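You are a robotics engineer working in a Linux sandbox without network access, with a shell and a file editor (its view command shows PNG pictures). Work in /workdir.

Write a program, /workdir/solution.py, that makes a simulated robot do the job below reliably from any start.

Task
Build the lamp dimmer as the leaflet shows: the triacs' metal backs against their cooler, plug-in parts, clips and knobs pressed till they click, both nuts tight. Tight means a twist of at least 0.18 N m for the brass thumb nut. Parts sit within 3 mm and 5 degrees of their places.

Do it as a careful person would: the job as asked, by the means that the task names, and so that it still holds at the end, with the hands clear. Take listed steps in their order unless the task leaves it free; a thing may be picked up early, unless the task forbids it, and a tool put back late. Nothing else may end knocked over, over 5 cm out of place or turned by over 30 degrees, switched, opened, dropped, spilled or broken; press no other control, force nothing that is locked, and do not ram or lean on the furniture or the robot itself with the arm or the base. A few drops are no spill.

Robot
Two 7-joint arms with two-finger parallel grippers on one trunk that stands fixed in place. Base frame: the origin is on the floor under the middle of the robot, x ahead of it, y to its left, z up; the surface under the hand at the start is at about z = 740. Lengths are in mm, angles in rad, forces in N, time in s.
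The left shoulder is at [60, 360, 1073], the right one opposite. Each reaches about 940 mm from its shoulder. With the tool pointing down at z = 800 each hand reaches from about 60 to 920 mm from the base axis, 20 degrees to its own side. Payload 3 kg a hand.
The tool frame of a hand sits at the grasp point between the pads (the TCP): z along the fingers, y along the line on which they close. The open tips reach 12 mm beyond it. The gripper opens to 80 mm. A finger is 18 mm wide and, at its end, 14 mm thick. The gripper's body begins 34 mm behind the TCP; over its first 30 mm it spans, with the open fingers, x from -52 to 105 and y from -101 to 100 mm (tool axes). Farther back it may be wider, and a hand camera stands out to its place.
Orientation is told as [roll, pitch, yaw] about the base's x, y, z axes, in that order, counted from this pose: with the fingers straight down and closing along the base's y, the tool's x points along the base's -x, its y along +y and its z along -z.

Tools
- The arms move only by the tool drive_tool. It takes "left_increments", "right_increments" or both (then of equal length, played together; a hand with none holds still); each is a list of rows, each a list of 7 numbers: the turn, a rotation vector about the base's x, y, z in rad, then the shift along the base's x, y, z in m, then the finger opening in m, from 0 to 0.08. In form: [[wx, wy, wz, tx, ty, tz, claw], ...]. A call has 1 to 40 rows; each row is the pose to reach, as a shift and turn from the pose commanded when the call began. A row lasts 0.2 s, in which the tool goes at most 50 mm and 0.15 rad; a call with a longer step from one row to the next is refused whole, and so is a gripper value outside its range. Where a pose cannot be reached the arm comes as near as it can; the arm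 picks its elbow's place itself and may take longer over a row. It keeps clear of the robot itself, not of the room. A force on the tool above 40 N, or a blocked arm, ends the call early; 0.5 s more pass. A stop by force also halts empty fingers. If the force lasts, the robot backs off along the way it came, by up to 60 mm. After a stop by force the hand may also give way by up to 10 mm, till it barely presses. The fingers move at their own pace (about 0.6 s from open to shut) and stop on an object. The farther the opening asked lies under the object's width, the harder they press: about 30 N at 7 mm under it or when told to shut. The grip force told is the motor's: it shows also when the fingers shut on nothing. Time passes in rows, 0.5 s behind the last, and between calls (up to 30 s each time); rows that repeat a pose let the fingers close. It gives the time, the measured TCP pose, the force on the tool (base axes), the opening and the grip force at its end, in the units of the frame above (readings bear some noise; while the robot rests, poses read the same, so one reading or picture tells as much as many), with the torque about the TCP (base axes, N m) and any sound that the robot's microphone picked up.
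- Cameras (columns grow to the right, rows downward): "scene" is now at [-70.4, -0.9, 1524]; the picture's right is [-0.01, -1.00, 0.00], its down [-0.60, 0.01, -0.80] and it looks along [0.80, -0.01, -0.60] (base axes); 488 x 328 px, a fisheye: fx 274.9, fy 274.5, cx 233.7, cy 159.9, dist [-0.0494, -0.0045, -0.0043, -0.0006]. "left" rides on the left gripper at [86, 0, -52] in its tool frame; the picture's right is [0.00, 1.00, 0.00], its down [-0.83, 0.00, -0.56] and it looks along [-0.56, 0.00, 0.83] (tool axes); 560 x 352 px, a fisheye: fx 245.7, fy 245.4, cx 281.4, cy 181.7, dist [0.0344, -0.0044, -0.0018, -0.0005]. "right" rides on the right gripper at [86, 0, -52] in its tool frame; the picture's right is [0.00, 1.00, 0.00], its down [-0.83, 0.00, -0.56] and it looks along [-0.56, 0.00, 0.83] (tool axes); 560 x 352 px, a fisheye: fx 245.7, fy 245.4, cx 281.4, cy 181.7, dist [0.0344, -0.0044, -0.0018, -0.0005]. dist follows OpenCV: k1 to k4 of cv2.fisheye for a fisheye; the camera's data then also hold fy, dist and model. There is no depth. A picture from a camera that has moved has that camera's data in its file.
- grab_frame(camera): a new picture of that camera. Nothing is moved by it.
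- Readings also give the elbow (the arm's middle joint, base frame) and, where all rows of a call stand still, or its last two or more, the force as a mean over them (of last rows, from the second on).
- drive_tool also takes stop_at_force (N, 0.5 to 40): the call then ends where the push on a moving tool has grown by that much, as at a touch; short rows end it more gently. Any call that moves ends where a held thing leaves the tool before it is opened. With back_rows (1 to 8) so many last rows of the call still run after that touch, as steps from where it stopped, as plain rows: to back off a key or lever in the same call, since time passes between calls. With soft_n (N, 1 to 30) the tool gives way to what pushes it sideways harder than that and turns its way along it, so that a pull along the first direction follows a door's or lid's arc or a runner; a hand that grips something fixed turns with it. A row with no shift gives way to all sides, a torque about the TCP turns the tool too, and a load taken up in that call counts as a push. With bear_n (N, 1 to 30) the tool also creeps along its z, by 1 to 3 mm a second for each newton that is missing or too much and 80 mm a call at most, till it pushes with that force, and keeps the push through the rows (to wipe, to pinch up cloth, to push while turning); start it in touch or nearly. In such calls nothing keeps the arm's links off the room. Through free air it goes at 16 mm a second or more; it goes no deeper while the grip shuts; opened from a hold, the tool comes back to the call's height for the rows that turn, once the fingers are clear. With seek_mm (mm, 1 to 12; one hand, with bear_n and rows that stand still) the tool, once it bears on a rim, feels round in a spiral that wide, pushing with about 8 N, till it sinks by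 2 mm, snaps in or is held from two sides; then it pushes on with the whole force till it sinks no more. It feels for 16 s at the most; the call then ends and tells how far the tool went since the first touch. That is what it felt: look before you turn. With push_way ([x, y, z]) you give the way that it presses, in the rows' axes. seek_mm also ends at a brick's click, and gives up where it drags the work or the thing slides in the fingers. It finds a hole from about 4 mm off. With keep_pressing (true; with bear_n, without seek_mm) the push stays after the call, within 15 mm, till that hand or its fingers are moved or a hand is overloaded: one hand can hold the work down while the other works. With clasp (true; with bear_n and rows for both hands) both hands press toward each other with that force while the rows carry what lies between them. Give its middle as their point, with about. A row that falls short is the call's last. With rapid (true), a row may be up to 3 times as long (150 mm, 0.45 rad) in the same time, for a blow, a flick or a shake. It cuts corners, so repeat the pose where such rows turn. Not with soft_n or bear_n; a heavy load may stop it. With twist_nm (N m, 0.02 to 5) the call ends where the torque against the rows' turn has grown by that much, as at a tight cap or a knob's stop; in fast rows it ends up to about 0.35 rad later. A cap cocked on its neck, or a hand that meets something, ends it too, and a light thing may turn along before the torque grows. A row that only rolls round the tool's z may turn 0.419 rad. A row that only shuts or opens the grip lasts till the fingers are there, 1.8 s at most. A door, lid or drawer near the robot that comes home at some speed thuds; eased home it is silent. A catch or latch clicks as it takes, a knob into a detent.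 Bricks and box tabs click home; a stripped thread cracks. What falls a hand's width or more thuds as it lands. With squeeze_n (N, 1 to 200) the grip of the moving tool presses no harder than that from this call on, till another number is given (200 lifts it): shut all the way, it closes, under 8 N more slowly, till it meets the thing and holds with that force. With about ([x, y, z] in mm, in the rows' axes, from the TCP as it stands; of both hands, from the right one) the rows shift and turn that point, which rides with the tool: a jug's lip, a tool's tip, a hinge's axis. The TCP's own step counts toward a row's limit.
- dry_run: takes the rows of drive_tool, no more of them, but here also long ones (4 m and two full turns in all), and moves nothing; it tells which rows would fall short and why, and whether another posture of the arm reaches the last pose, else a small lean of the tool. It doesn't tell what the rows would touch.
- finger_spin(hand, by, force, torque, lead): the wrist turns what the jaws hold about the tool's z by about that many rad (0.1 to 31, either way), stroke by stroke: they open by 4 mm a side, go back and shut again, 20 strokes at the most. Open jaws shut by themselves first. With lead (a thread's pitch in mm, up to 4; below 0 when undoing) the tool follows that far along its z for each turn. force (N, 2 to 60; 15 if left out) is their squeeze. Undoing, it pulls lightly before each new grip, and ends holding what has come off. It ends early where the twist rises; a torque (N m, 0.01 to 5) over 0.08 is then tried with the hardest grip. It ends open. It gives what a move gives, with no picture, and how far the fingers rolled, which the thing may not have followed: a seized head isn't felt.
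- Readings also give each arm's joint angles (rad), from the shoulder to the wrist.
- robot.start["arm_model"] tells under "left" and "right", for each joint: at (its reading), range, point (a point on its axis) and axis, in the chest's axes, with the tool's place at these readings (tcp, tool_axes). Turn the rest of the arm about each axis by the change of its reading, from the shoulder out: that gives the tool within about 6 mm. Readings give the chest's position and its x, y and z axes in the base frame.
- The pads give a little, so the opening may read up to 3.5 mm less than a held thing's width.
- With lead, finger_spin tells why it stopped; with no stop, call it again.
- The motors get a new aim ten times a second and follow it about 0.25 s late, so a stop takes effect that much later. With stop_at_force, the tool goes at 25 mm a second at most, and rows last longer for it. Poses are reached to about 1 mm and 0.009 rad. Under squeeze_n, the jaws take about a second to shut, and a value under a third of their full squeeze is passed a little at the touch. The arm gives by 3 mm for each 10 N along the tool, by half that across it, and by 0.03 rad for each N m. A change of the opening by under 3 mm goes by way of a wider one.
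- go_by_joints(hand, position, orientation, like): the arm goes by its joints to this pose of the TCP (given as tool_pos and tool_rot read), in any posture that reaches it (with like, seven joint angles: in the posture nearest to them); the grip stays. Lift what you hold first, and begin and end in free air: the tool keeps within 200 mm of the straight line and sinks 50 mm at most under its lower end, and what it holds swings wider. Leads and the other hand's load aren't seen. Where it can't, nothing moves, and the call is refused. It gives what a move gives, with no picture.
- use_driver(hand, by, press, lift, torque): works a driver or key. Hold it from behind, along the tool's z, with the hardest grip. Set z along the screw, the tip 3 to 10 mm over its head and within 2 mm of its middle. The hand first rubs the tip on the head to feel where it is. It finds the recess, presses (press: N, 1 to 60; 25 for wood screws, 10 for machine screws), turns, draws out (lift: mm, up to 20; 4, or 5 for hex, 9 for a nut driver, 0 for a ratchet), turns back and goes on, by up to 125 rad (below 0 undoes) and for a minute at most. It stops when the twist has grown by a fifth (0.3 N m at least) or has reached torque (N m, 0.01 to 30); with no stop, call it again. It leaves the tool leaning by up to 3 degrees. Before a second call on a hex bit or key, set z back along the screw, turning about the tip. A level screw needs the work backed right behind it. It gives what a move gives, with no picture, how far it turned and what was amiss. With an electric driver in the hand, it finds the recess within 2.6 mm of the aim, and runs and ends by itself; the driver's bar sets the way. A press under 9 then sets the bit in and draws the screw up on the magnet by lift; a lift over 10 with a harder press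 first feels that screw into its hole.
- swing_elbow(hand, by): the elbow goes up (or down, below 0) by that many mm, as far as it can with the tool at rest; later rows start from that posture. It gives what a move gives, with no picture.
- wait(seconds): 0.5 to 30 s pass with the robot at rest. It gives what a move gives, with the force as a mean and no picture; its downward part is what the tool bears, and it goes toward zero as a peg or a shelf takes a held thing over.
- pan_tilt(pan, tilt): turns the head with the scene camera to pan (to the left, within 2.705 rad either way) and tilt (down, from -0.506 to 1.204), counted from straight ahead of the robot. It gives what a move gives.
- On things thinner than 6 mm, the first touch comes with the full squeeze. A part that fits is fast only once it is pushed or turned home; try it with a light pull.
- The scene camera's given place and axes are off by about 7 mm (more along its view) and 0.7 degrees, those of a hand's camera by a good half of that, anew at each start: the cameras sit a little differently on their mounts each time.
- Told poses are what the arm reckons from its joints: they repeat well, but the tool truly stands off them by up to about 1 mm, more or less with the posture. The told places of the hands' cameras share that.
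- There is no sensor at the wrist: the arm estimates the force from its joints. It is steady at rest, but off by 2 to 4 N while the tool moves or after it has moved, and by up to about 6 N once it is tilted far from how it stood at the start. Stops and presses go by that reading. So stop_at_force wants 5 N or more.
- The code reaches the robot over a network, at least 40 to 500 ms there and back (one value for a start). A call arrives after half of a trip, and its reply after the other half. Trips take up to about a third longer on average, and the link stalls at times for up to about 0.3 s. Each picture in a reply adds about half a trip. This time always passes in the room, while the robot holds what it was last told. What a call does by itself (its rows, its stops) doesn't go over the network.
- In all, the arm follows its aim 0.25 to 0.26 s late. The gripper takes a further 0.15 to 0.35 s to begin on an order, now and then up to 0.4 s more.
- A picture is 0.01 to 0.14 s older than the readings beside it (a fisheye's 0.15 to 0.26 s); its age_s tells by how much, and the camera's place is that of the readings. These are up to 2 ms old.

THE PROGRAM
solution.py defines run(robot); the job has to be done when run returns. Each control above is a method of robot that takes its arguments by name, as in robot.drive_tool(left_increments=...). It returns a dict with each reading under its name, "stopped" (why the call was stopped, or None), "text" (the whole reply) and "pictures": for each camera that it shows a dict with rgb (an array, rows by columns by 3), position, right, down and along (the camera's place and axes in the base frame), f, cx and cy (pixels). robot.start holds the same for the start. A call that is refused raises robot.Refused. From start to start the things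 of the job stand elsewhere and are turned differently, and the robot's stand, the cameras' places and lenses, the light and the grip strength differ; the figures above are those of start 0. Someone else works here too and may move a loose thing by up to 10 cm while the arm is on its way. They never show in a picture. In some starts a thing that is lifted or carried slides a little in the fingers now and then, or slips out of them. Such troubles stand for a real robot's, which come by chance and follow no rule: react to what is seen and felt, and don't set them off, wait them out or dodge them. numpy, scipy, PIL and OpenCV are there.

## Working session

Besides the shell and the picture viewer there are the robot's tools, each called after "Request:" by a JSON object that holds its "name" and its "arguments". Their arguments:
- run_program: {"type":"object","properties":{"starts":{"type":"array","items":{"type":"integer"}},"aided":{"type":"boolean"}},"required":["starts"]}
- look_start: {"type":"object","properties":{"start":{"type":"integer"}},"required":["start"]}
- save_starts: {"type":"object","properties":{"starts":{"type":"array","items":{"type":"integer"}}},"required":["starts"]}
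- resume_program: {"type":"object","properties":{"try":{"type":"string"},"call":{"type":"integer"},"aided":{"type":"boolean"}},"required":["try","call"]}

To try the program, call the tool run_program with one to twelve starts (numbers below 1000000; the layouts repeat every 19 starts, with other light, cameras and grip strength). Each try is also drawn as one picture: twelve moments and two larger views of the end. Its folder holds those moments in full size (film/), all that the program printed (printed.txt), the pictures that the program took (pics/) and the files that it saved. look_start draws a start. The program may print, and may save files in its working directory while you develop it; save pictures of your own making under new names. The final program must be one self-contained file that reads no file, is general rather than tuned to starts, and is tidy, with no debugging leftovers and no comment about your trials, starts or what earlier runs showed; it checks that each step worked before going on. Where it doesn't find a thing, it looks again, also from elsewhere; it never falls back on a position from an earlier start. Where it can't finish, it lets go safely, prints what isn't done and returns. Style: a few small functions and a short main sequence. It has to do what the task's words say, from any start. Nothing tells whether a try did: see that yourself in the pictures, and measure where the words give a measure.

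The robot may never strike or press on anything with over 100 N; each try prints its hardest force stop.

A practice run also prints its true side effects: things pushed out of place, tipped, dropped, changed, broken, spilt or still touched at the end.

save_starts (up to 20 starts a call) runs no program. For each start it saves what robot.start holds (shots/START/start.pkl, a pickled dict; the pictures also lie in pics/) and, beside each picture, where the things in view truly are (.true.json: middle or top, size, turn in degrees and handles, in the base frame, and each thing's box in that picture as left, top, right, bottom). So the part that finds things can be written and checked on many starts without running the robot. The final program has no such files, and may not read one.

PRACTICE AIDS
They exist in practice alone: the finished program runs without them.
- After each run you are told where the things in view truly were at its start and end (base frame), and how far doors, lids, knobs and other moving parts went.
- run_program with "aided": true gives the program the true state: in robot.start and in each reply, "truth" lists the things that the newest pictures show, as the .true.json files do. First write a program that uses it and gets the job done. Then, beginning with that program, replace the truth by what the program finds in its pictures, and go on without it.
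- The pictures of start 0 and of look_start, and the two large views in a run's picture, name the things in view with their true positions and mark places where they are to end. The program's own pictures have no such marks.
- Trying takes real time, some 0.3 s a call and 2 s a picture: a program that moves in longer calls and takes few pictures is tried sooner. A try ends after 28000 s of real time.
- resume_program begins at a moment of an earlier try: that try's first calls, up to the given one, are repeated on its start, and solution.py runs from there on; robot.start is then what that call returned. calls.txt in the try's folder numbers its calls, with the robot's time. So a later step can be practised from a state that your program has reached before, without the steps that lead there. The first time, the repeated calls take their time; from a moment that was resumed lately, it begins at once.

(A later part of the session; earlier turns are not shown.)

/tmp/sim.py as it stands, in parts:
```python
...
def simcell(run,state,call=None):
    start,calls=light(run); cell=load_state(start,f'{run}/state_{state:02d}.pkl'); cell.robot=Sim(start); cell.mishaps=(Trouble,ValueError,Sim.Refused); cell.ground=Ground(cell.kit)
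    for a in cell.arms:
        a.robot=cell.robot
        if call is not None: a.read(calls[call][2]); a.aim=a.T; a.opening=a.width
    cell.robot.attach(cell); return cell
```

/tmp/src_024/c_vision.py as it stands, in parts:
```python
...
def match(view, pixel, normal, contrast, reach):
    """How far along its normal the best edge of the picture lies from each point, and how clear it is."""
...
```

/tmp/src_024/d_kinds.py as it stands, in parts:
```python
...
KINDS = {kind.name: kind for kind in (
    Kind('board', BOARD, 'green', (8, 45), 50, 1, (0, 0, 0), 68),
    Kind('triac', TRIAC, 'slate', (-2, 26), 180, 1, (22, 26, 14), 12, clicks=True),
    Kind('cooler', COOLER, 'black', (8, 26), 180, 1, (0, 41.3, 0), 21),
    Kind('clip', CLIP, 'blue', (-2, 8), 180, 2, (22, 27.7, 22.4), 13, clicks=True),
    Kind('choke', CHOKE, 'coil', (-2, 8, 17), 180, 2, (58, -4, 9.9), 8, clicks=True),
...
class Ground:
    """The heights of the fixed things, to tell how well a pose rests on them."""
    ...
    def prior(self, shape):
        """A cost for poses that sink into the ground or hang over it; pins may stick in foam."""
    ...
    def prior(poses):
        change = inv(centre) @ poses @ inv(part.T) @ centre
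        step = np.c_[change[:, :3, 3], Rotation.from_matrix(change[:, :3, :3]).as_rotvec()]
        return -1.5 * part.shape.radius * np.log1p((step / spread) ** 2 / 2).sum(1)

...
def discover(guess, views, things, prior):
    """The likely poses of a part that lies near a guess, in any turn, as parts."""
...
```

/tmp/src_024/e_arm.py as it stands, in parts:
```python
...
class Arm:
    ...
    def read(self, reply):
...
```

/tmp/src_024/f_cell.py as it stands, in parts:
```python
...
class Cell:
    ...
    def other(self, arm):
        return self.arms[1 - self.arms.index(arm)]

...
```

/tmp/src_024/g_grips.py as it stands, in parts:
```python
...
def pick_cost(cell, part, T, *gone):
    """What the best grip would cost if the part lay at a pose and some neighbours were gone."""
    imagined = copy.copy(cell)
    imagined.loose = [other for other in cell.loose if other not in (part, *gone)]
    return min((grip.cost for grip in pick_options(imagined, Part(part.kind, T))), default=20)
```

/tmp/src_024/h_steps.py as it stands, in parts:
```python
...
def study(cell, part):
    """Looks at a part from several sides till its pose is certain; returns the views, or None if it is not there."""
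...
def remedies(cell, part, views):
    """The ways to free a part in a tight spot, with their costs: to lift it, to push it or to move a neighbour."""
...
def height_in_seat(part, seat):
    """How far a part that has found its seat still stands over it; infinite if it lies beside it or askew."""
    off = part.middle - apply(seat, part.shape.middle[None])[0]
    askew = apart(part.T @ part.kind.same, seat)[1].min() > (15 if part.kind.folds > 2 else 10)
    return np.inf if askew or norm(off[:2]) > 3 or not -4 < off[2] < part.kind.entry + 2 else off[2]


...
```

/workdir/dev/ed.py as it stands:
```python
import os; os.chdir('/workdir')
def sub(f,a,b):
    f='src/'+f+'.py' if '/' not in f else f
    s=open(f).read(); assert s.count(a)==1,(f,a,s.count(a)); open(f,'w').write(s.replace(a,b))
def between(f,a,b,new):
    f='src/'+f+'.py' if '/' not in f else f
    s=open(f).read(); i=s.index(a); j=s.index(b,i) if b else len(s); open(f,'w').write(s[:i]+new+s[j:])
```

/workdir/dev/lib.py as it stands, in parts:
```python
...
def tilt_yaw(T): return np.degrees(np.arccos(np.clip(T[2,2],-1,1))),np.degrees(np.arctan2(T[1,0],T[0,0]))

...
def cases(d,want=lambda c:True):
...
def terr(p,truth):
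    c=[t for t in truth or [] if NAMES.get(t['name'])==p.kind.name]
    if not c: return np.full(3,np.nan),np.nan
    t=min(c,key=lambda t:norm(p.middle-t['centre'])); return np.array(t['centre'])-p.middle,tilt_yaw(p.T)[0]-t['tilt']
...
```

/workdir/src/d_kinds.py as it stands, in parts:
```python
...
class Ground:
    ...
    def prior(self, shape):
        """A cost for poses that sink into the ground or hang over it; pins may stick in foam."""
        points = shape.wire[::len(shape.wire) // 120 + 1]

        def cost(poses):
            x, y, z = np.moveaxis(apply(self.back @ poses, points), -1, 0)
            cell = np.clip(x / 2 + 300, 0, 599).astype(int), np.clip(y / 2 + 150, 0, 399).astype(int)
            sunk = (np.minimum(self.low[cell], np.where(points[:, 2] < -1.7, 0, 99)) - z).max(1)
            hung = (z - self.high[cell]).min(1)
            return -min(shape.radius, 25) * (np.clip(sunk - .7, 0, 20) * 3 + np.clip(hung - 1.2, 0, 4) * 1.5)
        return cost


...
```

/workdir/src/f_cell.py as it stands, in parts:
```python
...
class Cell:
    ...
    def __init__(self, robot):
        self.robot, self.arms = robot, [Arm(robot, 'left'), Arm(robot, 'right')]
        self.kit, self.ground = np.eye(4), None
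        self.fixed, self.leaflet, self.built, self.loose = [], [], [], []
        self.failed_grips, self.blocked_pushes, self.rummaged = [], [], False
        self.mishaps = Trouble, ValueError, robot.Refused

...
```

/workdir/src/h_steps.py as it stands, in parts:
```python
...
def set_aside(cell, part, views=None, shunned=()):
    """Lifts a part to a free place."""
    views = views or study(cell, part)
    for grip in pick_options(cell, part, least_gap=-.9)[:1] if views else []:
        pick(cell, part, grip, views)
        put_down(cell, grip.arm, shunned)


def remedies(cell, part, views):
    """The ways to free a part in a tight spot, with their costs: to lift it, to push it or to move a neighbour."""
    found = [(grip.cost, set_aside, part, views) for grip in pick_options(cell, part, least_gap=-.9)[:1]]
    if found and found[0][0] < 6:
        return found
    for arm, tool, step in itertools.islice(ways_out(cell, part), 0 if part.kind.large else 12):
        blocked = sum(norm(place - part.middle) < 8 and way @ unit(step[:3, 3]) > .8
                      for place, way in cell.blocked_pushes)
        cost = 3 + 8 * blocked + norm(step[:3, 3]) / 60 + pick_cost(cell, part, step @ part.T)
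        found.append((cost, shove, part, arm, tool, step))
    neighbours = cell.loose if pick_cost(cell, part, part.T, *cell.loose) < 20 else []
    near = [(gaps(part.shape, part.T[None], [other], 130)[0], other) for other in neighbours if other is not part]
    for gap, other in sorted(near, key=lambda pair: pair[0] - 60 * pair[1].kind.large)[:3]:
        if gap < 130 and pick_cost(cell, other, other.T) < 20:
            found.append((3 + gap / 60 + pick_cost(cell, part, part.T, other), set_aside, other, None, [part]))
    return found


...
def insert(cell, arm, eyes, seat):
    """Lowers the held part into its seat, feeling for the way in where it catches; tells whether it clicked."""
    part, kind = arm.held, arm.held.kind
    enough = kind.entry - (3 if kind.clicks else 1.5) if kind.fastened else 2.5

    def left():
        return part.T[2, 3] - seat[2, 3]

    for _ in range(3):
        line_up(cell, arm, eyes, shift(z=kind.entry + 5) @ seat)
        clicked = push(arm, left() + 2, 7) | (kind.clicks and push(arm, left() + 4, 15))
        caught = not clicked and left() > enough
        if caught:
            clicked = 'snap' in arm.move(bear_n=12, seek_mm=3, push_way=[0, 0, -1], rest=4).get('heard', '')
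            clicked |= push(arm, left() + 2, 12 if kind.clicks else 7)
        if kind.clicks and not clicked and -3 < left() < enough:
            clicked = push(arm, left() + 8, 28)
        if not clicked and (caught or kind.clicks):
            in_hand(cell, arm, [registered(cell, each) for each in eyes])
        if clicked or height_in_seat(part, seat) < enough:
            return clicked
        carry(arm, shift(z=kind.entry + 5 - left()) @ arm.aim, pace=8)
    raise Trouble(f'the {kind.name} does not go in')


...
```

```bash
cd /workdir; grep -n "TROUBLE\|HEARD\|NO WATCHER" runs/024_*/log.txt; awk '/^\[[0-9]+\] TRIAC/{n++} n>=1 && n<=2' runs/024_start75/log.txt | cut -c1-170 | head -90
```

```text
runs/024_start61/log.txt:96:[319] TROUBLE the choke had no room to be taken
runs/024_start61/log.txt:106:[344] TROUBLE the choke had no room to be taken
runs/024_start62/log.txt:52:[190]     HEARD thud
runs/024_start62/log.txt:53:[190] TROUBLE the left arm did not get there: stopped (left hand): the held thing left the tool; the commanded pose is now the measured one
runs/024_start62/log.txt:132:[445] TROUBLE the choke had no room to be taken
runs/024_start62/log.txt:199:[644] TROUBLE the capacitor had no room to be taken
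runs/024_start65/log.txt:141:[475] TROUBLE the fuse is not where it was
runs/024_start67/log.txt:121:[371] TROUBLE the choke had no room to be taken
runs/024_start67/log.txt:172:[522] TROUBLE the capacitor had no room to be taken
runs/024_start67/log.txt:183:[551] TROUBLE the capacitor had no room to be taken
runs/024_start67/log.txt:194:[580] TROUBLE the capacitor had no room to be taken
runs/024_start67/log.txt:206:[643] TROUBLE the capacitor had no room to be taken
runs/024_start67/log.txt:216:[667] TROUBLE the capacitor had no room to be taken
runs/024_start68/log.txt:95:[335] TROUBLE the choke had no room to be taken
runs/024_start68/log.txt:105:[358] TROUBLE the choke had no room to be taken
runs/024_start68/log.txt:154:[509] TROUBLE the fuse had no room to be taken
runs/024_start74/log.txt:180:[587] TROUBLE no clear way for the right arm
runs/024_start75/log.txt:32:[116] TROUBLE the triac did not stay in its seat
runs/024_start75/log.txt:78:[309] TROUBLE the triac cannot be pressed home
runs/024_start75/log.txt:86:[326] TROUBLE the triac cannot be pressed home
runs/024_start75/log.txt:221:[717] TROUBLE the fuse did not stay in its seat
[70] TRIAC [ t=123 ]
[79]    8 study triac 2.4/0.57 [375, 190] true [-1.9, -3.4, -0.1] tilt 0/11
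[79]   plan 1.5+1.9 left w5/14 tilt 4 [-1.  0. 18.] place tilt 10 [-1.  0. 18.]
[83]    9 grasp triac 3.8/0.63 moved 2.2 mm 3.7 deg true [-0.7, -1.8, 0.5] tilt 0/11
[85]    10 grasp triac 3.8/0.67 moved 1.0 mm 1.4 deg true [-0.5, -1.9, -1.0] tilt 0/10
[90]   grasp w 4.1 of 5 F [-2. -1. -1.] g 40
[94]    11 in_hand triac 3.4/0.61 moved 1.2 mm 5.5 deg true [0.3, -0.6, 1.1] tilt 11/6
[99]    12 in_hand triac 3.1/0.48 moved 1.3 mm 6.4 deg true [0.3, -1.5, 1.4] tilt 17/6
[104]    13 in_hand triac 0.6/0.50 moved 0.7 mm 1.2 deg true [0.3, -1.1, 1.9] tilt 22/1
[104]    14 in_hand triac 0.6/0.52 moved 1.8 mm 2.8 deg true [0.0, 0.1, 2.0] tilt 22/1
[108]     push 7 N went 8.3 of 18.6 off [-0.  -0.4  8.4] F [-1. -0.  3.] w 4.0 stop 
[109]     push 15 N went 0.7 of 12.4 off [0.9 0.3 7.7] F [-2.  1.  2.] w 4.0 stop 
[110]     push 28 N went 0.5 of 15.7 off [1.5 1.3 7.2] F [-3.  2.  4.] w 4.1 stop 
[112]    15 in_hand triac 0.9/0.35 moved 0.8 mm 3.7 deg true [-0.2, -0.9, 3.6] tilt 23/2
[112]    16 in_hand triac 0.8/0.45 moved 1.2 mm 9.7 deg true [1.0, -1.0, 3.0] tilt 23/10
[112]   misfit [1.8 1.2 6.2] 1.7 6.233018802038259
[116]    17 put_in triac -2.7/0.30 moved 1.0 mm 0.5 deg true [-0.1, 24.2, -7.6] tilt 180/2
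[116] TROUBLE the triac did not stay in its seat
[116]   -- clear_hands
[125]    18 study triac 0.1/0.34 [-80, -119] true [1.4, 13.1, -8.7] tilt 180/93
[127]    19 study triac 0.2/0.31 [20, 6] true [-0.1, 19.6, 8.3] tilt 180/155
[160] SURVEY cool(305,-54) cove(-259,62) capa(-414,-100) nut(390,-103) capa(-416,-29) chok(-135,-153) chok(-12,145) nut(316,-106) knob(-141,-35) knob(-244,-37) clip(238,-
[164]    20 study triac 3.7/0.78 [745, 482] true [0.0, -0.9, -0.5] tilt 0/3
[164]   plan 1.7+1.8 left w5/14 tilt 9 [-1.  0. 18.] place tilt 10 [-1.  0. 18.]
[168]    21 grasp triac 4.0/0.74 moved 0.6 mm 1.2 deg true [0.4, -0.6, -0.2] tilt 0/2
[170]    22 grasp triac 4.4/0.73 moved 1.8 mm 4.6 deg true [0.3, 1.1, 0.4] tilt 0/3
[175]   grasp w 4.1 of 5 F [-2. -1.  2.] g 39
[179]    23 in_hand triac 3.2/0.65 moved 0.6 mm 1.3 deg true [-0.2, 0.8, 0.2] tilt 2/1
[184]    24 in_hand triac 1.1/0.42 moved 1.0 mm 3.5 deg true [0.4, 1.0, 2.1] tilt 2/3
[184]    25 in_hand triac 0.4/0.44 moved 1.5 mm 8.6 deg true [-0.7, 1.8, 0.3] tilt 2/8
[189]    26 in_hand triac 1.0/0.55 moved 1.2 mm 1.2 deg true [0.5, -0.2, -0.1] tilt 4/1
[194]    27 in_hand triac 1.3/0.52 moved 0.6 mm 3.1 deg true [0.3, -0.8, 0.4] tilt 4/3
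[198]     push 7 N went 13.1 of 19.1 off [-0.7  0.5  4. ] F [-1. -1. -1.] w 4.0 stop 
[199]     push 15 N went 3.5 of 8.0 off [-0.2  0.1  0.5] F [-4.  1.  7.] w 4.0  snap
[203]    28 put_in triac 3.7/0.77 moved 0.4 mm 0.3 deg true [0.4, -1.7, 0.7] tilt 1/0
[203]   misfit [-0.   0.2  0.3] 0.4 0.28722737518910435
[203] TRIAC [ t=322 ]
[208]    29 study triac 1.5/0.37 [168, 164, 125] true [85.3, 319.6, 23.1] tilt 1/69
[211]    30 study triac 2.3/0.34 [203, 92] true [83.4, 320.5, 15.9] tilt 1/166
[214]    31 study triac 1.4/0.30 [120] true [80.0, 319.0, 14.0] tilt 1/159
[247] SURVEY cool(305,-54) cove(-260,62) capa(-416,-29) nut(390,-103) chok(-136,-153) capa(-414,-100) chok(-12,145) knob(-142,-35) knob(-245,-37) nut(316,-106) clip(239,-
[253]    32 study triac 0.8/0.59 [196, 191, 158] true [-0.2, -0.9, 12.3] tilt 180/1
[256]    33 study triac 1.5/0.39 [229, 214, 189] true [0.9, -9.5, 3.2] tilt 180/93
[258]    34 study triac 0.9/0.51 [206, 150] true [-0.2, -0.9, 12.2] tilt 180/2
[260]    35 study triac 0.8/0.42 [187] true [2.7, -1.6, 12.9] tilt 180/13
[260]   plan 4.0+2.2 left w5/14 tilt 19 [ 2.  0. 25.] place tilt 10 [ 2.  0. 25.]
[263]    36 grasp triac 1.8/0.43 moved 1.1 mm 0.2 deg true [3.7, -1.2, 12.5] tilt 180/13
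[265]    37 grasp triac 2.2/0.37 moved 2.5 mm 1.9 deg true [4.3, 0.3, 13.1] tilt 180/14
[270]   grasp w 4.0 of 5 F [-4.  1.  4.] g 39
[273]    38 in_hand triac 1.9/0.44 moved 2.7 mm 3.6 deg true [0.2, 1.3, 13.7] tilt 175/3
[279]    39 in_hand triac 1.4/0.50 moved 2.2 mm 1.8 deg true [1.7, 1.3, 12.4] tilt 178/0
[284]    40 in_hand triac 2.6/0.55 moved 0.8 mm 3.4 deg true [1.2, 1.0, 11.9] tilt 178/3
[289]    41 in_hand triac 2.6/0.54 moved 0.2 mm 2.5 deg true [1.7, 0.1, 12.1] tilt 178/2
[293]     push 7 N went 17.2 of 19.6 off [-0.1  0.6  0.4] F [-1. -0.  3.] w 3.8 stop 
[294]     push 15 N went 0.9 of 4.4 off [ 0.5  0.1 -0.5] F [-2.  1. 10.] w 3.8  
[295]     push 28 N went 0.3 of 7.5 off [ 0.7 -0.1 -0.8] F [-8.  4. 26.] w 3.8  
[297]    42 in_hand triac 3.0/0.49 moved 0.8 mm 1.5 deg true [1.6, -0.0, 12.9] tilt 178/1
[297]   misfit [ 0.1 -0.3 -0.9] 0.7 -0.9038052560619008
[301]    43 put_in triac 2.9/0.62 moved 0.8 mm 0.6 deg true [2.3, 0.2, 12.6] tilt 180/0
[301]   misfit [ 0.2  0.4 -0.6] 0.1 -0.5705046050074998
[301]   -- press_home
[307]     push 15 N went 0.1 of 16.0  F [ 0. -1.  4.] w 0.0 stop 
[308]     push 24 N went 0.4 of 12.0  F [-2.  1. 25.] w 0.0  
[309] TROUBLE the triac cannot be pressed home
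[309]   -- clear_hands
[316]    44 study triac 1.7/0.48 [193, 126, 113] true [-0.8, -1.4, 11.0] tilt 173/9
[318]    45 study triac 1.8/0.42 [330, 298, 219] true [-0.6, 0.0, 1.4] tilt 173/174
[320]    46 study triac 1.9/0.46 [418, 237] true [-0.6, 0.1, 1.4] tilt 173/174
[320]   -- press_home
[324]     push 15 N went 0.1 of 16.0  F [-2. -1.  2.] w 0.0 stop 
[325]     push 24 N went 0.6 of 12.0  F [-3.  2. 23.] w 0.0  
[326] TROUBLE the triac cannot be pressed home
[326]   -- clear_hands
[333]    47 study triac 2.6/0.54 [645, 483] true [-1.7, -0.1, 1.2] tilt 170/170
[333]   plan 2.5+3.0 right w5/14 tilt 16 [-2.  0. -4.] -> left w5 place tilt 0 [-0.  0. 29.]
[337]    48 grasp triac 2.9/0.74 moved 1.2 mm 2.5 deg true [-1.5, -0.6, 0.1] tilt 170/170
[339]    49 grasp triac 4.3/0.85 moved 0.9 mm 0.4 deg true [-0.8, -0.8, 0.3] tilt 170/171
[344]   grasp w 3.8 of 5 F [-1.  1. -1.] g 39
[345]   -- hand_over
[352]    50 in_hand triac 3.0/0.68 moved 0.3 mm 1.2 deg true [0.1, -0.7, 0.4] tilt 86/86
[354]    51 grasp triac 2.9/0.53 moved 1.6 mm 3.7 deg true [0.1, 0.9, 1.0] tilt 86/86
[356]    52 grasp triac 2.8/0.66 moved 0.3 mm 0.4 deg true [-0.3, -0.1, 0.2] tilt 86/86
[361]   grasp w 3.7 of 5 F [-2. -1. -1.] g 29
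[368]    53 in_hand triac 2.5/0.61 moved 0.8 mm 0.9 deg true [-0.8, -0.3, 1.1] tilt 1/1
[373]    54 in_hand triac 2.0/0.64 moved 2.1 mm 2.0 deg true [1.7, 0.7, -0.1] tilt 1/2
[378]    55 in_hand triac 2.7/0.60 moved 0.9 mm 1.2 deg true [2.2, 0.7, 0.4] tilt 1/2
[383]    56 in_hand triac 2.4/0.61 moved 0.4 mm 1.2 deg true [2.3, -0.1, 0.2] tilt 1/1
[387]     push 7 N went 13.8 of 19.9 off [ 0.2 -0.4  4.1] F [-1. -1. -0.] w 3.7 stop 
[388]     push 15 N went 4.2 of 8.1 off [ 0.5 -0.5 -0.1] F [-3. -0.  7.] w 3.7  snap
[392]    57 put_in triac 3.0/0.70 moved 0.5 mm 0.9 deg true [1.5, 0.0, 0.4] tilt 0/1
```

```bash
cd /workdir; python3 - <<'E'
import glob,re
for f in sorted(glob.glob('runs/01[3-9]*/log.txt')+glob.glob('runs/02*/log.txt')):
    L=open(f).read().splitlines()
    for i,l in enumerate(L):
        if 'push 28' in l and 'snap' not in l and ' off ' in l:
            j=i+1; out=[]
            while j<len(L) and j<i+12 and not re.match(r'\[\d+\] [A-Z]+ \[',L[j]):
                s=L[j]
                if 'misfit' in s: out.append('mis '+s.split()[-1][:4])
                elif 'TROUBLE' in s: out.append(s.split('TROUBLE')[1]); break
                elif 'press_home' in s: out.append('PRESS')
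                elif 'snap' in s: out.append('snap'); break
                elif 'put_in' in s or 'in_hand' in s: out.append(s.split()[2][:2]+':'+s.split()[3][:4]+' '+s.split()[4]+' '+s.split()[-1])
                j+=1
            print(f[5:16],l.split()[0],l.split('off')[1][:40],'|',' ; '.join(out))
E
awk '/^\[[0-9]+\] FUSE/{n++} n==1' runs/024_start75/log.txt | cut -c1-170 | head -45
```

```text
013_start12 [1215]  [ 0.2 -0.  -7.8] F [ 1. -2.  0.] w 21.4 | mis 0.9] ;  the knob did not stay in its seat
013_start12 [1268]  [-0.7  0.3 -8.1] F [1. 0. 2.] w 21.6   | mis 1.1] ;  the knob did not stay in its seat
014_start1/ [437]  [-0.7  4.6 -0.8] F [-3. -1. 18.] w 24.3 | pu:chok 0.4/0.29 39/18 ;  the choke did not stay in its seat
014_start1/ [1065]  [7.3 5.6 0.7] F [-2.  2. 17.] w 10.2   | pu:capa -0.8/0.24 90/2 ;  the capacitor did not stay in its seat
014_start3/ [478]  [-2.4 -1.7  2.5] F [2. 2. 3.] w 23.5 st | pu:fuse 1.2/0.52 1/3 ; mis 2.34 ; PRESS ; snap
014_start7/ [532]  [-0.1 -2.8  3.6] F [-3. -7. 21.] w 23.5 | pu:fuse 2.8/0.54 1/4 ; mis 3.66 ; PRESS ; snap
014_start9/ [629]  [1.1 0.9 0.9] F [-10.  -6.  27.] w 9.5  | pu:capa 2.5/0.31 10/1 ; mis 1.28 ; PRESS ; snap
015_start13 [758]  [0.8 0.8 2.7] F [-6. -5. 23.] w 23.4   | in:fuse 2.0/0.44 2/1 ; mis 3.15 ; pu:fuse 2.6/0.52 1/1 ; mis 2.60 ; PRESS ; snap
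015_start17 [462]  [0.5 0.6 1.8] F [-8. -8. 31.] w 23.5   | in:fuse 2.2/0.45 1/1 ; mis 2.08 ; pu:fuse 2.3/0.43 1/3 ; mis 1.76 ; PRESS ; snap
015_start17 [528]  [ 6.5  4.8 -0.8] F [ 1.  1. 15.] w 25.2 | in:capa 1.2/0.20 6/2 ;  the capacitor does not sit in the fingers as it did
016_start51 [400]  [ 1.8 -1.1 -3.6] F [-5. -5. 18.] w 24.2 | in:chok 0.1/0.31 9/1 ;  the choke does not sit in the fingers as it did
017_start53 [481]  [ 1.9 -0.3  0.4] F [-14. -10.  17.] w 1 | in:chok 2.3/0.49 7/4 ; mis 0.39 ; pu:chok 1.4/0.52 7/4 ; mis 0.54 ; PRESS ;  the choke cannot be pressed home
018_start58 [507]  [0.7 0.2 1.9] F [-7. -9. 28.] w 23.4   | in:fuse 1.8/0.40 1/0 ; mis 1.95 ; pu:fuse 2.3/0.52 2/1 ; mis 2.09 ; PRESS ; snap
023_start41 [603]  [ 0.6 -0.4 -2.6] F [-8.  8. 22.] w 10.0 | in:capa 3.0/0.37 1/4 ; mis -1.7 ; pu:capa 3.1/0.56 1/5 ; mis -0.1 ; PRESS
024_start60 [479]  [-0.5  0.5  3.9] F [ 0. -0.  1.] w 23.4 | in:fuse 2.4/0.55 2/1 ; mis 3.93 ; pu:fuse 1.9/0.59 1/2 ; mis 3.99 ; PRESS ; snap
024_start65 [196]  [0.  1.2 1.6] F [-7.  3. 20.] w 4.1   | in:tria 2.7/0.49 7/1 ; mis 1.69 ; pu:tria 3.7/0.73 6/4 ; mis 1.69 ; PRESS ; snap
024_start74 [366]  [ 1.2  2.4 -1.3] F [-11.  -8.  24.] w 2 | in:chok 2.3/0.43 1/1 ; mis 0.42 ; pu:chok 2.2/0.52 1/3 ; mis 0.96 ; PRESS
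024_start75 [110]  [1.5 1.3 7.2] F [-3.  2.  4.] w 4.1 sto | in:tria 0.9/0.35 23/2 ; in:tria 0.8/0.45 23/10 ; mis 6.23 ; pu:tria -2.7/0.30 180/2 ;  the triac did not stay in its seat
024_start75 [295]  [ 0.7 -0.1 -0.8] F [-8.  4. 26.] w 3.8  | in:tria 3.0/0.49 178/1 ; mis -0.9 ; pu:tria 2.9/0.62 180/0 ; mis -0.5 ; PRESS ;  the triac cannot be pressed home
024_start75 [711]  [2.3 2.1 0.2] F [-5. -4. 28.] w 9.2   | in:fuse 1.2/0.30 179/5 ; in:fuse 0.9/0.33 179/1 ; mis 0.90 ; pu:fuse 2.1/0.36 180/4 ; mis inf ;  the fuse did not stay in its seat
[648] FUSE [ t=1004 ]
[654]    103 study fuse 2.4/0.34 [1017, 984] true [0.1, -0.7, -8.5] tilt 0/179
[656]    104 study fuse 2.3/0.46 [1085, 1034] true [-0.1, -0.7, -0.6] tilt 0/1
[658]    105 study fuse 2.3/0.41 [1110, 1079] true [-0.1, -0.3, 0.3] tilt 0/2
[660]    106 study fuse 1.9/0.34 [912, 908] true [0.1, -0.6, -7.6] tilt 0/176
[660]   plan 2.7+2.1 left w10/19 tilt 9 [-7.  0. -8.] -> right w10 place tilt 10 [ 2. -0. 22.]
[663]    107 grasp fuse 3.2/0.55 moved 1.0 mm 3.1 deg true [-0.1, -1.6, -7.4] tilt 0/175
[665]    108 grasp fuse 2.8/0.40 moved 0.5 mm 0.8 deg true [-0.4, -0.8, -7.9] tilt 0/176
[668]   grasp w 9.0 of 10 F [-1. -0.  2.] g 28
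[669]   -- hand_over
[674]    109 in_hand fuse 2.2/0.45 moved 0.5 mm 1.0 deg true [-0.0, -8.9, -1.8] tilt 81/100
[676]    110 grasp fuse 2.8/0.65 moved 0.9 mm 1.5 deg true [0.0, -8.7, -0.8] tilt 81/99
[678]    111 grasp fuse 2.5/0.57 moved 0.6 mm 1.0 deg true [-0.4, -8.5, -1.2] tilt 81/100
[683]   grasp w 9.4 of 10 F [-0.  6.  3.] g 26
[690]    112 in_hand fuse 0.8/0.35 moved 0.9 mm 0.5 deg true [0.1, 0.6, 7.7] tilt 178/1
[690]    113 in_hand fuse 1.3/0.33 moved 1.3 mm 13.1 deg true [0.1, -1.0, 6.4] tilt 178/13
[696]    114 in_hand fuse 1.5/0.40 moved 0.6 mm 3.2 deg true [-0.2, 0.6, 7.5] tilt 179/2
[696]    115 in_hand fuse 2.2/0.42 moved 1.6 mm 3.8 deg true [0.3, -0.2, 7.7] tilt 179/2
[701]    116 in_hand fuse 1.5/0.36 moved 1.3 mm 0.7 deg true [0.8, 0.5, 6.7] tilt 179/1
[701]    117 in_hand fuse 1.5/0.31 moved 1.1 mm 2.5 deg true [0.6, 0.6, 6.7] tilt 179/3
[705]    118 in_hand fuse 2.0/0.30 moved 1.1 mm 1.0 deg true [2.7, 0.8, 7.8] tilt 178/1
[705]    119 in_hand fuse 2.0/0.39 moved 1.5 mm 1.7 deg true [2.5, 0.5, 8.5] tilt 178/2
[709]     push 7 N went 12.4 of 14.9 off [0.8 0.4 0.5] F [-1. -0.  5.] w 9.2  
[710]     push 15 N went 0.1 of 4.5 off [1.  0.9 0.4] F [-2. -2. 14.] w 9.2  
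[711]     push 28 N went 0.2 of 8.4 off [2.3 2.1 0.2] F [-5. -4. 28.] w 9.2  
[713]    120 in_hand fuse 1.2/0.30 moved 1.3 mm 5.2 deg true [2.8, 0.7, 7.5] tilt 179/5
[713]    121 in_hand fuse 0.9/0.33 moved 0.4 mm 0.9 deg true [2.9, 0.0, 8.1] tilt 179/1
[713]   misfit [2.7 1.  0.9] 3.6 0.9081300859442081
[717]    122 put_in fuse 2.1/0.36 moved 1.2 mm 0.2 deg true [2.0, 0.8, 8.1] tilt 180/4
[717]   misfit [3.5 1.7 0.3] 3.7 inf
[717] TROUBLE the fuse did not stay in its seat
[717]   -- clear_hands
[728]    123 study fuse 3.3/0.50 [1108, 771, 757] true [-0.3, -0.5, 0.4] tilt 180/179
[728]   plan 1.9+2.7 right w10/19 tilt 9 [ 2.  0. -4.] -> left w10 place tilt 0 [-4.  0. 26.]
[733]    124 grasp fuse 1.8/0.54 moved 0.3 mm 0.3 deg true [0.0, -0.3, 0.4] tilt 180/179
[735]    125 grasp fuse 2.0/0.47 moved 0.5 mm 0.4 deg true [-0.1, -0.9, 0.6] tilt 180/179
[740]   grasp w 9.2 of 10 F [-0.  0.  0.] g 26
[741]   -- hand_over
[748]    126 in_hand fuse 2.6/0.65 moved 0.5 mm 0.8 deg true [-0.5, 0.2, 0.0] tilt 87/86
[750]    127 grasp fuse 2.6/0.57 moved 0.4 mm 2.1 deg true [0.8, 0.2, 0.0] tilt 87/86
[752]    128 grasp fuse 2.2/0.62 moved 0.5 mm 0.3 deg true [-0.7, 0.3, 0.5] tilt 87/86
[757]   grasp w 8.9 of 10 F [ 1. -0.  0.] g 27
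[763]    129 in_hand fuse 2.1/0.53 moved 1.4 mm 1.2 deg true [0.4, 0.9, 1.4] tilt 1/1
[768]    130 in_hand fuse 1.8/0.53 moved 3.0 mm 0.5 deg true [1.9, -0.1, 0.3] tilt 2/0
[773]    131 in_hand fuse 0.6/0.51 moved 0.4 mm 1.5 deg true [2.3, 0.2, 0.0] tilt 2/1
```

```bash
cd /workdir; sed -n 40,75p runs/024_start62/log.txt | cut -c1-200; sed -n 160,235p runs/024_start67/log.txt | cut -c1-200; sed -n 168,186p runs/024_start74/log.txt | cut -c1-200;  sed -n 134,146p runs/024_start65/log.txt | cut -c1-200
```

```text
[155]   misfit [ 0.3 -0.1  0.2] 0.9 0.21104028382319484
[155] COOLER [ t=249 ]
[160]    22 study coole 2.9/0.56 [7311] true [0.1, -0.6, -0.1] tilt 90/90
[160]   plan 3.6+2.3 right w20/29 tilt 40 [-0.  9. 12.] -> left w24 place tilt 0 [-0.  0. 38.]
[163]    23 grasp coole 3.7/0.54 moved 0.3 mm 0.3 deg true [0.3, -0.5, -0.3] tilt 90/90
[165]    24 grasp coole 3.5/0.50 moved 0.3 mm 0.4 deg true [0.4, -0.6, -0.4] tilt 90/89
[170]   grasp w 19.3 of 20 F [-1. -2.  1.] g 33
[171]   -- hand_over
[176]    25 in_hand coole 1.7/0.56 moved 0.6 mm 0.1 deg true [0.7, -0.3, -0.1] tilt 50/49
[178]    26 grasp coole 1.5/0.70 moved 0.1 mm 0.5 deg true [0.8, -0.3, -1.1] tilt 50/49
[180]    27 grasp coole 1.4/0.70 moved 0.4 mm 0.4 deg true [0.7, -0.1, -1.6] tilt 50/50
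[185]   grasp w 23.7 of 24 F [1. 1. 2.] g 33
[190]     HEARD thud
[190] TROUBLE the left arm did not get there: stopped (left hand): the held thing left the tool; the commanded pose is now the measured one
[190]   -- clear_hands
[226] SURVEY cool(0,52) cove(-346,114) chok(-5,-144) chok(-342,-178) nut(438,-161) capa(-44,101) nut(179,-161) capa(-215,155) fuse(-375,-76) knob(-164,56) knob(-187,-30) clip(211,-12) clip(159,-54)
[231]    28 study coole 2.7/0.48 [6539] true [1.3, 0.6, -1.5] tilt 90/90
[231]   plan 2.7+2.6 right w20/29 tilt 1 [  8. -20.  25.] -> left w20 place tilt 20 [-0.  8. 28.]
[235]    29 grasp coole 2.2/0.53 moved 0.4 mm 0.4 deg true [1.1, 0.3, -1.3] tilt 90/90
[237]    30 grasp coole 2.7/0.55 moved 0.7 mm 0.1 deg true [1.3, 0.5, -0.6] tilt 90/90
[242]   grasp w 19.9 of 20 F [ 0. -1.  0.] g 33
[243]   -- hand_over
[248]    31 in_hand coole 1.0/0.64 moved 0.6 mm 0.6 deg true [-0.6, 0.2, -1.4] tilt 55/55
[250]    32 grasp coole 1.3/0.69 moved 0.3 mm 0.6 deg true [-0.7, 0.1, -1.1] tilt 55/55
[252]    33 grasp coole 1.7/0.61 moved 0.4 mm 0.3 deg true [-0.3, 0.1, -1.2] tilt 55/55
[256]   grasp w 19.3 of 20 F [1. 2. 1.] g 33
[262]    34 in_hand coole 0.6/0.55 moved 0.2 mm 0.4 deg true [0.5, -0.3, -0.4] tilt 0/0
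[267]    35 in_hand coole 1.3/0.54 moved 1.1 mm 0.7 deg true [0.7, 0.5, 0.7] tilt 0/0
[272]    36 in_hand coole 1.4/0.52 moved 0.2 mm 0.3 deg true [0.5, 0.5, -0.1] tilt 1/0
[276]     push 7 N went 25.6 of 28.4 off [ 0.3 -0.1  0.8] F [ 0. -1.  2.] w 19.3 stop 
[276]   misfit [ 0.3 -0.1  0.8] 0.3 0.8156436390048611
[280]    37 put_in coole 2.7/0.53 moved 0.2 mm 0.4 deg true [0.3, 0.3, 0.1] tilt 0/0
[280]   misfit [0.4 0.  0.7] 0.2 0.666669220321296
[280]   -- press_home
[285]     push 15 N went 10.6 of 16.0  F [-1. -6. 10.] w 0.0  
[286]     push 24 N went 0.8 of 12.0  F [ -3. -12.  30.] w 0.0  
[496]    88 put_in fuse 1.3/0.52 moved 0.8 mm 1.2 deg true [2.1, 1.2, -0.3] tilt 2/1
[496]   misfit [0.3 0.3 0.4] 0.8 0.39428573564646285
[496] CAPACITOR [ t=838 ]
[501]    89 study capac 3.7/0.63 [2195] true [1.3, 0.7, 0.2] tilt 90/91
[501]   NO PLAN
[501]   remedies 5.7:cover 7.4:[0, -50] 8.0:[-3, 8] 11.2:capacitor 23.1:[0, -8] 23.1:[5, -6]
[506]    90 study cover 1.6/0.48 [2536] true [0.6, 0.6, 1.4] tilt 3/3
[509]    91 grasp cover 2.7/0.44 moved 0.8 mm 0.2 deg true [-0.2, 0.9, 1.2] tilt 3/3
[511]    92 grasp cover 3.0/0.41 moved 0.3 mm 0.2 deg true [0.3, 0.9, 1.0] tilt 3/2
[516]   grasp w 11.8 of 12 F [-0.  0. -0.] g 29
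[517]   -- put_down
[520]     push 6 N went 24.6 of 33.0 off [151.3 429.9 -33.3] F [ 1.  1. -0.] w 11.8 stop 
[522] TROUBLE the capacitor had no room to be taken
[522]   -- clear_hands
[530]    93 study capac 3.8/0.67 [2111] true [1.4, 0.3, -0.2] tilt 90/90
[530]   NO PLAN
[530]   remedies 5.7:cover 6.3:[-5, 14] 7.3:[0, -50] 7.5:[-3, 8] 9.8:capacitor 23.1:[0, 8]
[535]    94 study cover 1.7/0.49 [2483] true [0.1, 0.4, 1.5] tilt 2/2
[538]    95 grasp cover 2.5/0.42 moved 0.6 mm 0.1 deg true [0.2, 0.8, 1.0] tilt 2/2
[540]    96 grasp cover 2.6/0.40 moved 0.7 mm 0.2 deg true [0.2, 0.9, 0.9] tilt 2/2
[545]   grasp w 11.8 of 12 F [-1.  0. -0.] g 30
[546]   -- put_down
[549]     push 6 N went 24.3 of 33.0 off [151.2 430.1 -33.3] F [-1.  0. -3.] w 11.8 stop 
[551] TROUBLE the capacitor had no room to be taken
[551]   -- clear_hands
[559]    97 study capac 3.7/0.64 [2072, 1625] true [1.2, 0.1, -0.1] tilt 90/90
[559]   NO PLAN
[559]   remedies 5.7:cover 7.1:[0, -50] 7.1:[-3, 8] 9.2:capacitor 23.1:[0, -8] 23.1:[0, 8]
[564]    98 study cover 1.8/0.46 [2694] true [0.7, 1.2, 0.8] tilt 2/2
[567]    99 grasp cover 2.1/0.45 moved 0.4 mm 0.3 deg true [0.6, 1.3, 1.1] tilt 2/2
[569]    100 grasp cover 3.2/0.39 moved 0.3 mm 0.2 deg true [0.7, 1.3, 1.2] tilt 2/2
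[574]   grasp w 11.8 of 12 F [-2. -0.  0.] g 29
[575]   -- put_down
[578]     push 6 N went 24.8 of 33.0 off [151.  430.2 -33.7] F [-1.  1. -1.] w 11.8 stop 
[580] TROUBLE the capacitor had no room to be taken
[580]   -- clear_hands
[616] SURVEY cove(-451,140) nut(362,-146) capa(-398,-79) nut(237,-142) capa(-400,18) knob(-247,-55) knob(-159,-51)
[622]    101 study capac 4.2/0.72 [2215] true [1.0, 0.2, -0.2] tilt 90/90
[622]   NO PLAN
[622]   remedies 5.8:cover 6.7:[0, -50] 7.4:[-3, 8] 9.6:capacitor 23.1:[0, -8] 23.1:[3, 8]
[627]    102 study cover 1.8/0.45 [2624] true [1.2, 0.4, 0.8] tilt 2/2
[630]    103 grasp cover 2.5/0.43 moved 0.4 mm 0.4 deg true [1.2, 0.8, 0.9] tilt 2/2
[632]    104 grasp cover 3.1/0.42 moved 0.6 mm 0.2 deg true [1.1, 1.2, 1.0] tilt 2/2
[637]   grasp w 11.8 of 12 F [-2.  0.  1.] g 29
[638]   -- put_down
[641]     push 6 N went 23.5 of 33.0 off [126.9 254.5 -32.4] F [-1.  1. -2.] w 11.8 stop 
[643] TROUBLE the capacitor had no room to be taken
[643]   -- clear_hands
[650]    105 study capac 3.9/0.61 [2300] true [0.8, 0.2, -0.2] tilt 90/91
[650]   NO PLAN
[650]   remedies 2.5:capacitor
[653]    106 grasp capac 3.9/0.73 moved 0.7 mm 6.3 deg true [1.1, -0.1, -0.8] tilt 90/87
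[655]    107 grasp capac 3.9/0.74 moved 0.4 mm 2.1 deg true [1.0, 0.3, -0.3] tilt 90/90
[660]   grasp w 25.2 of 26 F [-1.  1. -0.] g 28
[661]   -- put_down
[665]     push 6 N went 12.1 of 33.0 off [-125.8   77.6  -26.5] F [-1.  1.  1.] w 25.2 stop 
[667] TROUBLE the capacitor had no room to be taken
[667]   -- clear_hands
[677]    108 study capac 3.6/0.58 [1643, 1371] true [1.2, 0.1, -0.4] tilt 90/90
[677]   plan 3.2+2.5 right w26/35 tilt 10 [-0. 10.  4.] -> left w10 place tilt 20 [-1.  0. 24.]
[682]    109 grasp capac 3.5/0.72 moved 2.0 mm 2.2 deg true [-0.5, -0.8, 0.1] tilt 90/91
[684]    110 grasp capac 3.6/0.75 moved 0.4 mm 0.4 deg true [0.0, -0.2, -0.6] tilt 90/91
[689]   grasp w 25.5 of 26 F [1. 0. 1.] g 28
[690]   -- hand_over
[695]    111 in_hand capac 2.9/0.62 moved 1.4 mm 1.1 deg true [-0.2, 1.2, -1.2] tilt 72/73
[697]    112 grasp capac 3.4/0.56 moved 1.0 mm 0.4 deg true [0.6, 1.7, -1.2] tilt 72/73
[699]    113 grasp capac 3.1/0.52 moved 0.4 mm 0.3 deg true [0.8, 1.4, -1.0] tilt 72/73
[704]   grasp w 9.5 of 10 F [-1.  2. -5.] g 28
[711]    114 in_hand capac 3.1/0.49 moved 0.5 mm 2.1 deg true [1.4, 0.4, 0.4] tilt 2/2
[717]    115 in_hand capac 2.9/0.44 moved 1.2 mm 1.0 deg true [1.9, 1.3, 0.2] tilt 2/1
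[722]    116 in_hand capac 3.1/0.45 moved 0.4 mm 1.8 deg true [1.5, 0.8, 0.2] tilt 2/1
[727]    117 in_hand capac 2.9/0.42 moved 0.4 mm 2.7 deg true [1.9, 0.5, 0.6] tilt 2/2
[731]     push 7 N went 9.6 of 15.7 off [ 0.  -0.7  4.1] F [-0.  0. -1.] w 9.5 stop 
[732]     push 15 N went 5.0 of 8.1 off [ 0.4 -0.8 -0.9] F [-3.  4.  7.] w 9.5  snap
[736]    118 put_in capac 3.3/0.64 moved 1.1 mm 4.1 deg true [1.6, 0.8, 0.1] tilt 1/4
[736]   misfit [ 1.1 -0.2 -0. ] 4.1 -0.030094576586520816
[559]    94 in_hand capac 2.5/0.37 moved 0.5 mm 0.9 deg true [-0.7, 0.7, 0.3] tilt 1/1
[563]     push 7 N went 10.6 of 15.4 off [0.8 0.5 2.7] F [ 2.  0. -1.] w 25.3 stop 
[564]     push 15 N went 2.0 of 6.7 off [0.9 0.9 0.7] F [-1. -1.  6.] w 25.3  snap
[568]    95 put_in capac 3.0/0.55 moved 1.0 mm 0.6 deg true [0.7, 1.0, 0.5] tilt 0/1
[568]   misfit [0.1 0.4 0.8] 0.8 0.757822382065001
[568] CAPACITOR [ t=1091 ]
[573]    96 study capac 3.4/0.65 [2081, 1707] true [0.1, 0.2, -0.9] tilt 90/88
[573]   plan 4.4+4.9 left w19/28 tilt 24 [-9. 13. 10.] -> right w10 place tilt 20 [16. -0. 17.]
[576]    97 grasp capac 3.6/0.80 moved 0.2 mm 1.2 deg true [0.0, 0.1, -1.1] tilt 90/87
[578]    98 grasp capac 3.5/0.57 moved 0.7 mm 1.8 deg true [-0.4, 0.4, -0.6] tilt 90/87
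[583]   grasp w 18.2 of 19 F [ 1. -0.  2.] g 27
[584]   -- hand_over
[587] TROUBLE no clear way for the right arm
[587]   -- clear_hands
[590]   -- put_down
[593]     push 6 N went 11.9 of 33.0 off [-127.4  -79.3  -17.5] F [ 0. -0.  1.] w 18.2 stop 
[600]    99 study capac 3.6/0.56 [2145] true [0.1, -0.3, -0.5] tilt 90/90
[600]   plan 2.8+2.4 right w26/35 tilt 10 [-0. 10.  4.] -> left w10 place tilt 20 [-1.  0. 24.]
[603]    100 grasp capac 3.4/0.69 moved 0.1 mm 2.6 deg true [0.1, -0.1, -0.5] tilt 90/90
[465]    74 put_in choke 2.1/0.55 moved 0.6 mm 0.8 deg true [0.4, -0.8, 0.4] tilt 2/0
[465]   misfit [0.6 0.4 0. ] 0.5 0.020447956707926096
[465] FUSE [ t=857 ]
[470]    75 study fuse 2.9/0.61 [1510, 1276] true [-0.3, 0.5, 0.9] tilt 90/90
[470]   plan 3.5+2.7 left w24/33 tilt 11 [-0. 12.  3.] -> right w10 place tilt 0 [-0.  0. 26.]
[473]    76 grasp fuse 3.3/0.73 moved 0.9 mm 0.8 deg true [0.3, -0.2, 0.8] tilt 90/90
[475]    77 grasp fuse -3.7/0.02 moved 0.2 mm 0.0 deg true [-29.3, 77.8, 0.7] tilt 90/90
[475] TROUBLE the fuse is not where it was
[475]   grasp w 32.5 of 24 F [-1.  1. -0.] g 0
[475]   -- clear_hands
[484]    78 study fuse -3.3/0.16 [-877, -926] true [-41.4, 79.7, -8.4] tilt 90/67
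[486]    79 study fuse -3.0/0.15 [-957] true [-44.9, 77.3, -7.3] tilt 90/64
[520] SURVEY cove(-364,62) nut(414,-63) nut(473,-40) capa(-66,-131) capa(-195,-149) knob(-195,-67) fuse(-178,84) knob(-135,-40)
```

```bash
cd /workdir; python3 - <<'E'
import glob,re
n=0
for f in sorted(glob.glob('runs/01[5-9]*/log.txt')+glob.glob('runs/02*/log.txt')):
    L=open(f).read().splitlines()
    for i,l in enumerate(L):
        m=re.search(r'study (\w+) (\S+) \[(.*?)\] true \[(.*?)\] tilt (\d+)/(\d+)',l)
        if m and (i+1==len(L) or ' study ' not in L[i+1]):
            n+=1; t,e=int(m[5]),int(m[6]); d=max(abs(float(x)) for x in m[4].split(','))
            if d<16 and (abs(t-e)>40 or t>140): print(f[5:16],l[:110],'|',L[i+1][6:40] if i+1<len(L) else '')
print(n)
E
```

```text
015_start10 [970]    137 study nut 2.9/0.53 [1585, 1253] true [0.5, -0.2, -0.2] tilt 180/179 |   plan 3.9+2.6 right w26/35 tilt 1
015_start10 [994]    140 study nut 3.0/0.44 [1627, 1451] true [-0.4, 0.1, -0.9] tilt 180/177 |   plan 3.8+2.6 right w26/35 tilt 7
016_start21 [568]    94 study capac 3.1/0.59 [1664] true [-0.3, 0.6, -0.9] tilt 180/179 |   plan 2.6+2.1 left w10/19 tilt 10
023_start41 [681]    116 study fuse 2.2/0.40 [873, 813] true [-0.1, 0.3, -6.9] tilt 0/179 |   plan 2.7+2.2 right w10/19 tilt 1
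023_start41 [699]    121 study fuse 2.3/0.37 [963, 923] true [-0.1, 0.0, -6.5] tilt 0/179 |   plan 3.6+2.6 left w10/14 tilt 9 
023_start41 [712]    123 study fuse 2.2/0.47 [765, 610, 577] true [-0.5, 0.3, -7.1] tilt 0/179 |   plan 5.3+2.9 left w24/33 tilt 49
023_start41 [953]    150 study fuse 2.7/0.56 [1178] true [-0.6, 0.2, 0.5] tilt 180/180 |   plan 2.7+4.4 left w10/19 tilt 0 
023_start41 [986]    155 study fuse 3.4/0.57 [1334] true [-0.2, 0.4, 0.8] tilt 180/179 |   plan 3.1+3.3 right w10/19 tilt 2
023_start47 [170]    20 study triac 2.3/0.59 [675, 500] true [0.2, -0.4, -0.6] tilt 180/179 |   plan 4.0+2.5 right w5/14 tilt 10
024_start75 [260]    35 study triac 0.8/0.42 [187] true [2.7, -1.6, 12.9] tilt 180/13 |   plan 4.0+2.2 left w5/14 tilt 19 
024_start75 [320]    46 study triac 1.9/0.46 [418, 237] true [-0.6, 0.1, 1.4] tilt 173/174 |   -- press_home
024_start75 [333]    47 study triac 2.6/0.54 [645, 483] true [-1.7, -0.1, 1.2] tilt 170/170 |   plan 2.5+3.0 right w5/14 tilt 16
024_start75 [660]    106 study fuse 1.9/0.34 [912, 908] true [0.1, -0.6, -7.6] tilt 0/176 |   plan 2.7+2.1 left w10/19 tilt 9 
024_start75 [728]    123 study fuse 3.3/0.50 [1108, 771, 757] true [-0.3, -0.5, 0.4] tilt 180/179 |   plan 1.9+2.7 right w10/19 tilt 9
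1069
```

```bash
cd /workdir; export OMP_NUM_THREADS=1 OPENBLAS_NUM_THREADS=1; cat > /tmp/e4.py <<'E'
exec(open('/workdir/dev/ed.py').read())
sub('d_kinds','''"""A cost for poses that sink into the ground or hang over it; pins may stick in foam."""''','''"""A cost for poses that sink into the ground, hang over it or stand on their head; pins may stick in foam."""''')
sub('d_kinds','''            return -min(shape.radius, 25) * (np.clip(sunk - .7, 0, 20) * 3 + np.clip(hung - 1.2, 0, 4) * 1.5)
''','''            odd = np.clip(sunk - .7, 0, 20) * 3 + np.clip(hung - 1.2, 0, 4) * 1.5 + 4.5 * (poses[:, 2, 2] < -.8)
            return -min(shape.radius, 25) * odd
''')
sub('h_steps','if clicked or height_in_seat(part, seat) < enough:','if clicked or height_in_seat(part, seat) < (4.5 if kind.clicks else enough):')
sub('f_cell','self.failed_grips, self.blocked_pushes, self.rummaged = [], [], False','self.failed_grips, self.blocked_pushes, self.moved_kinds, self.rummaged = [], [], [], False')
sub('h_steps','''    views = views or study(cell, part)
''','''    cell.moved_kinds.append(part.kind)
    views = views or study(cell, part)
''')
sub('h_steps','''            found.append((3 + gap / 60 + pick_cost(cell, part, part.T, other), set_aside, other, None, [part]))
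''','''            cost = 3 + gap / 60 + 1.5 * cell.moved_kinds.count(other.kind) + pick_cost(cell, part, part.T, other)
            found.append((cost, set_aside, other, None, [part]))
''')
E
python3 /tmp/e4.py; cat > /tmp/t7.py <<'E'
exec(open('/workdir/dev/sim.py').read())
print({k.name:round(k.shape.radius) for k in KINDS.values()})
for run,ns in (('runs/024_start75',(35,46,47,106,123)),('runs/023_start41',(116,121,123,150)),('runs/023_start47',(20,)),('runs/016_start21',(94,))):
    for c in cases(run,lambda c:c['what']=='study' and c['n'] in ns):
        r=discover(c['part'],c['views'],c['things'],Ground(c['kit']).prior(c['part'].shape))
        print(run,c['n'],c['kind'],[(round(p.score),round(tilt_yaw(p.T)[0])) for p in r],terr(r[0],c['truth']))
cell=simcell('runs/024_start67',8)
for p in cell.loose:
    if p.kind.name=='capacitor': t=time.time(); r=remedies(cell,p,[]); print(p.kind.name,sorted([(round(c[0],1),c[1].__name__) for c in r])[:4],round(time.time()-t,1))
E
python3 /tmp/t7.py
```

```text
{'board': 118, 'triac': 18, 'cooler': 52, 'clip': 16, 'choke': 20, 'fuse': 18, 'capacitor': 19, 'cover': 131, 'nut': 15, 'knob': 14}
runs/024_start75 35 triac [(210, 13), (180, 92)] (array([ 2.74, -1.55, 12.94]), np.float64(-167.1989428353309))
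runs/024_start75 46 triac [(363, 175), (274, 4)] (array([-0.73, -0.09,  1.23]), np.float64(2.320737822039149))
runs/024_start75 47 triac [(563, 170), (496, 10)] (array([-1.72, -0.07,  1.16]), np.float64(0.24221274350063027))
runs/024_start75 106 fuse [(908, 2)] (array([-0.02, -0.75, -0.56]), np.float64(1.5139321516147817))
runs/024_start75 123 fuse [(1043, 179), (895, 1), (785, 93)] (array([-0.27, -0.49,  0.39]), np.float64(-1.267122344739306))
runs/023_start41 116 fuse [(812, 1), (796, 178)] (array([-0.19,  0.39,  0.85]), np.float64(1.0889290938466087))
runs/023_start41 121 fuse [(925, 1), (889, 180)] (array([-0.07, -0.06,  1.21]), np.float64(0.6500252178044741))
runs/023_start41 123 fuse [(703, 11), (655, 178), (638, 118)] (array([-0.39,  0.71,  0.48]), np.float64(10.669277252325303))
runs/023_start41 150 fuse [(1106, 180), (633, 82), (301, 60)] (array([-0.61,  0.23,  0.48]), np.float64(-0.4631871989399201))
runs/023_start47 20 triac [(579, 180), (410, 179)] (array([ 0.24, -0.39, -0.79]), np.float64(-0.19218488905673325))
runs/016_start21 94 capacitor [(1585, 179)] (array([-0.31,  0.57, -0.89]), np.float64(-0.9369597694266929))
capacitor [(np.float64(2.7), 'set_aside')] 1.5
capacitor [(np.float64(5.7), 'set_aside'), (np.float64(6.9), 'shove'), (np.float64(7.8), 'shove'), (np.float64(10.4), 'set_aside')] 21.9
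```

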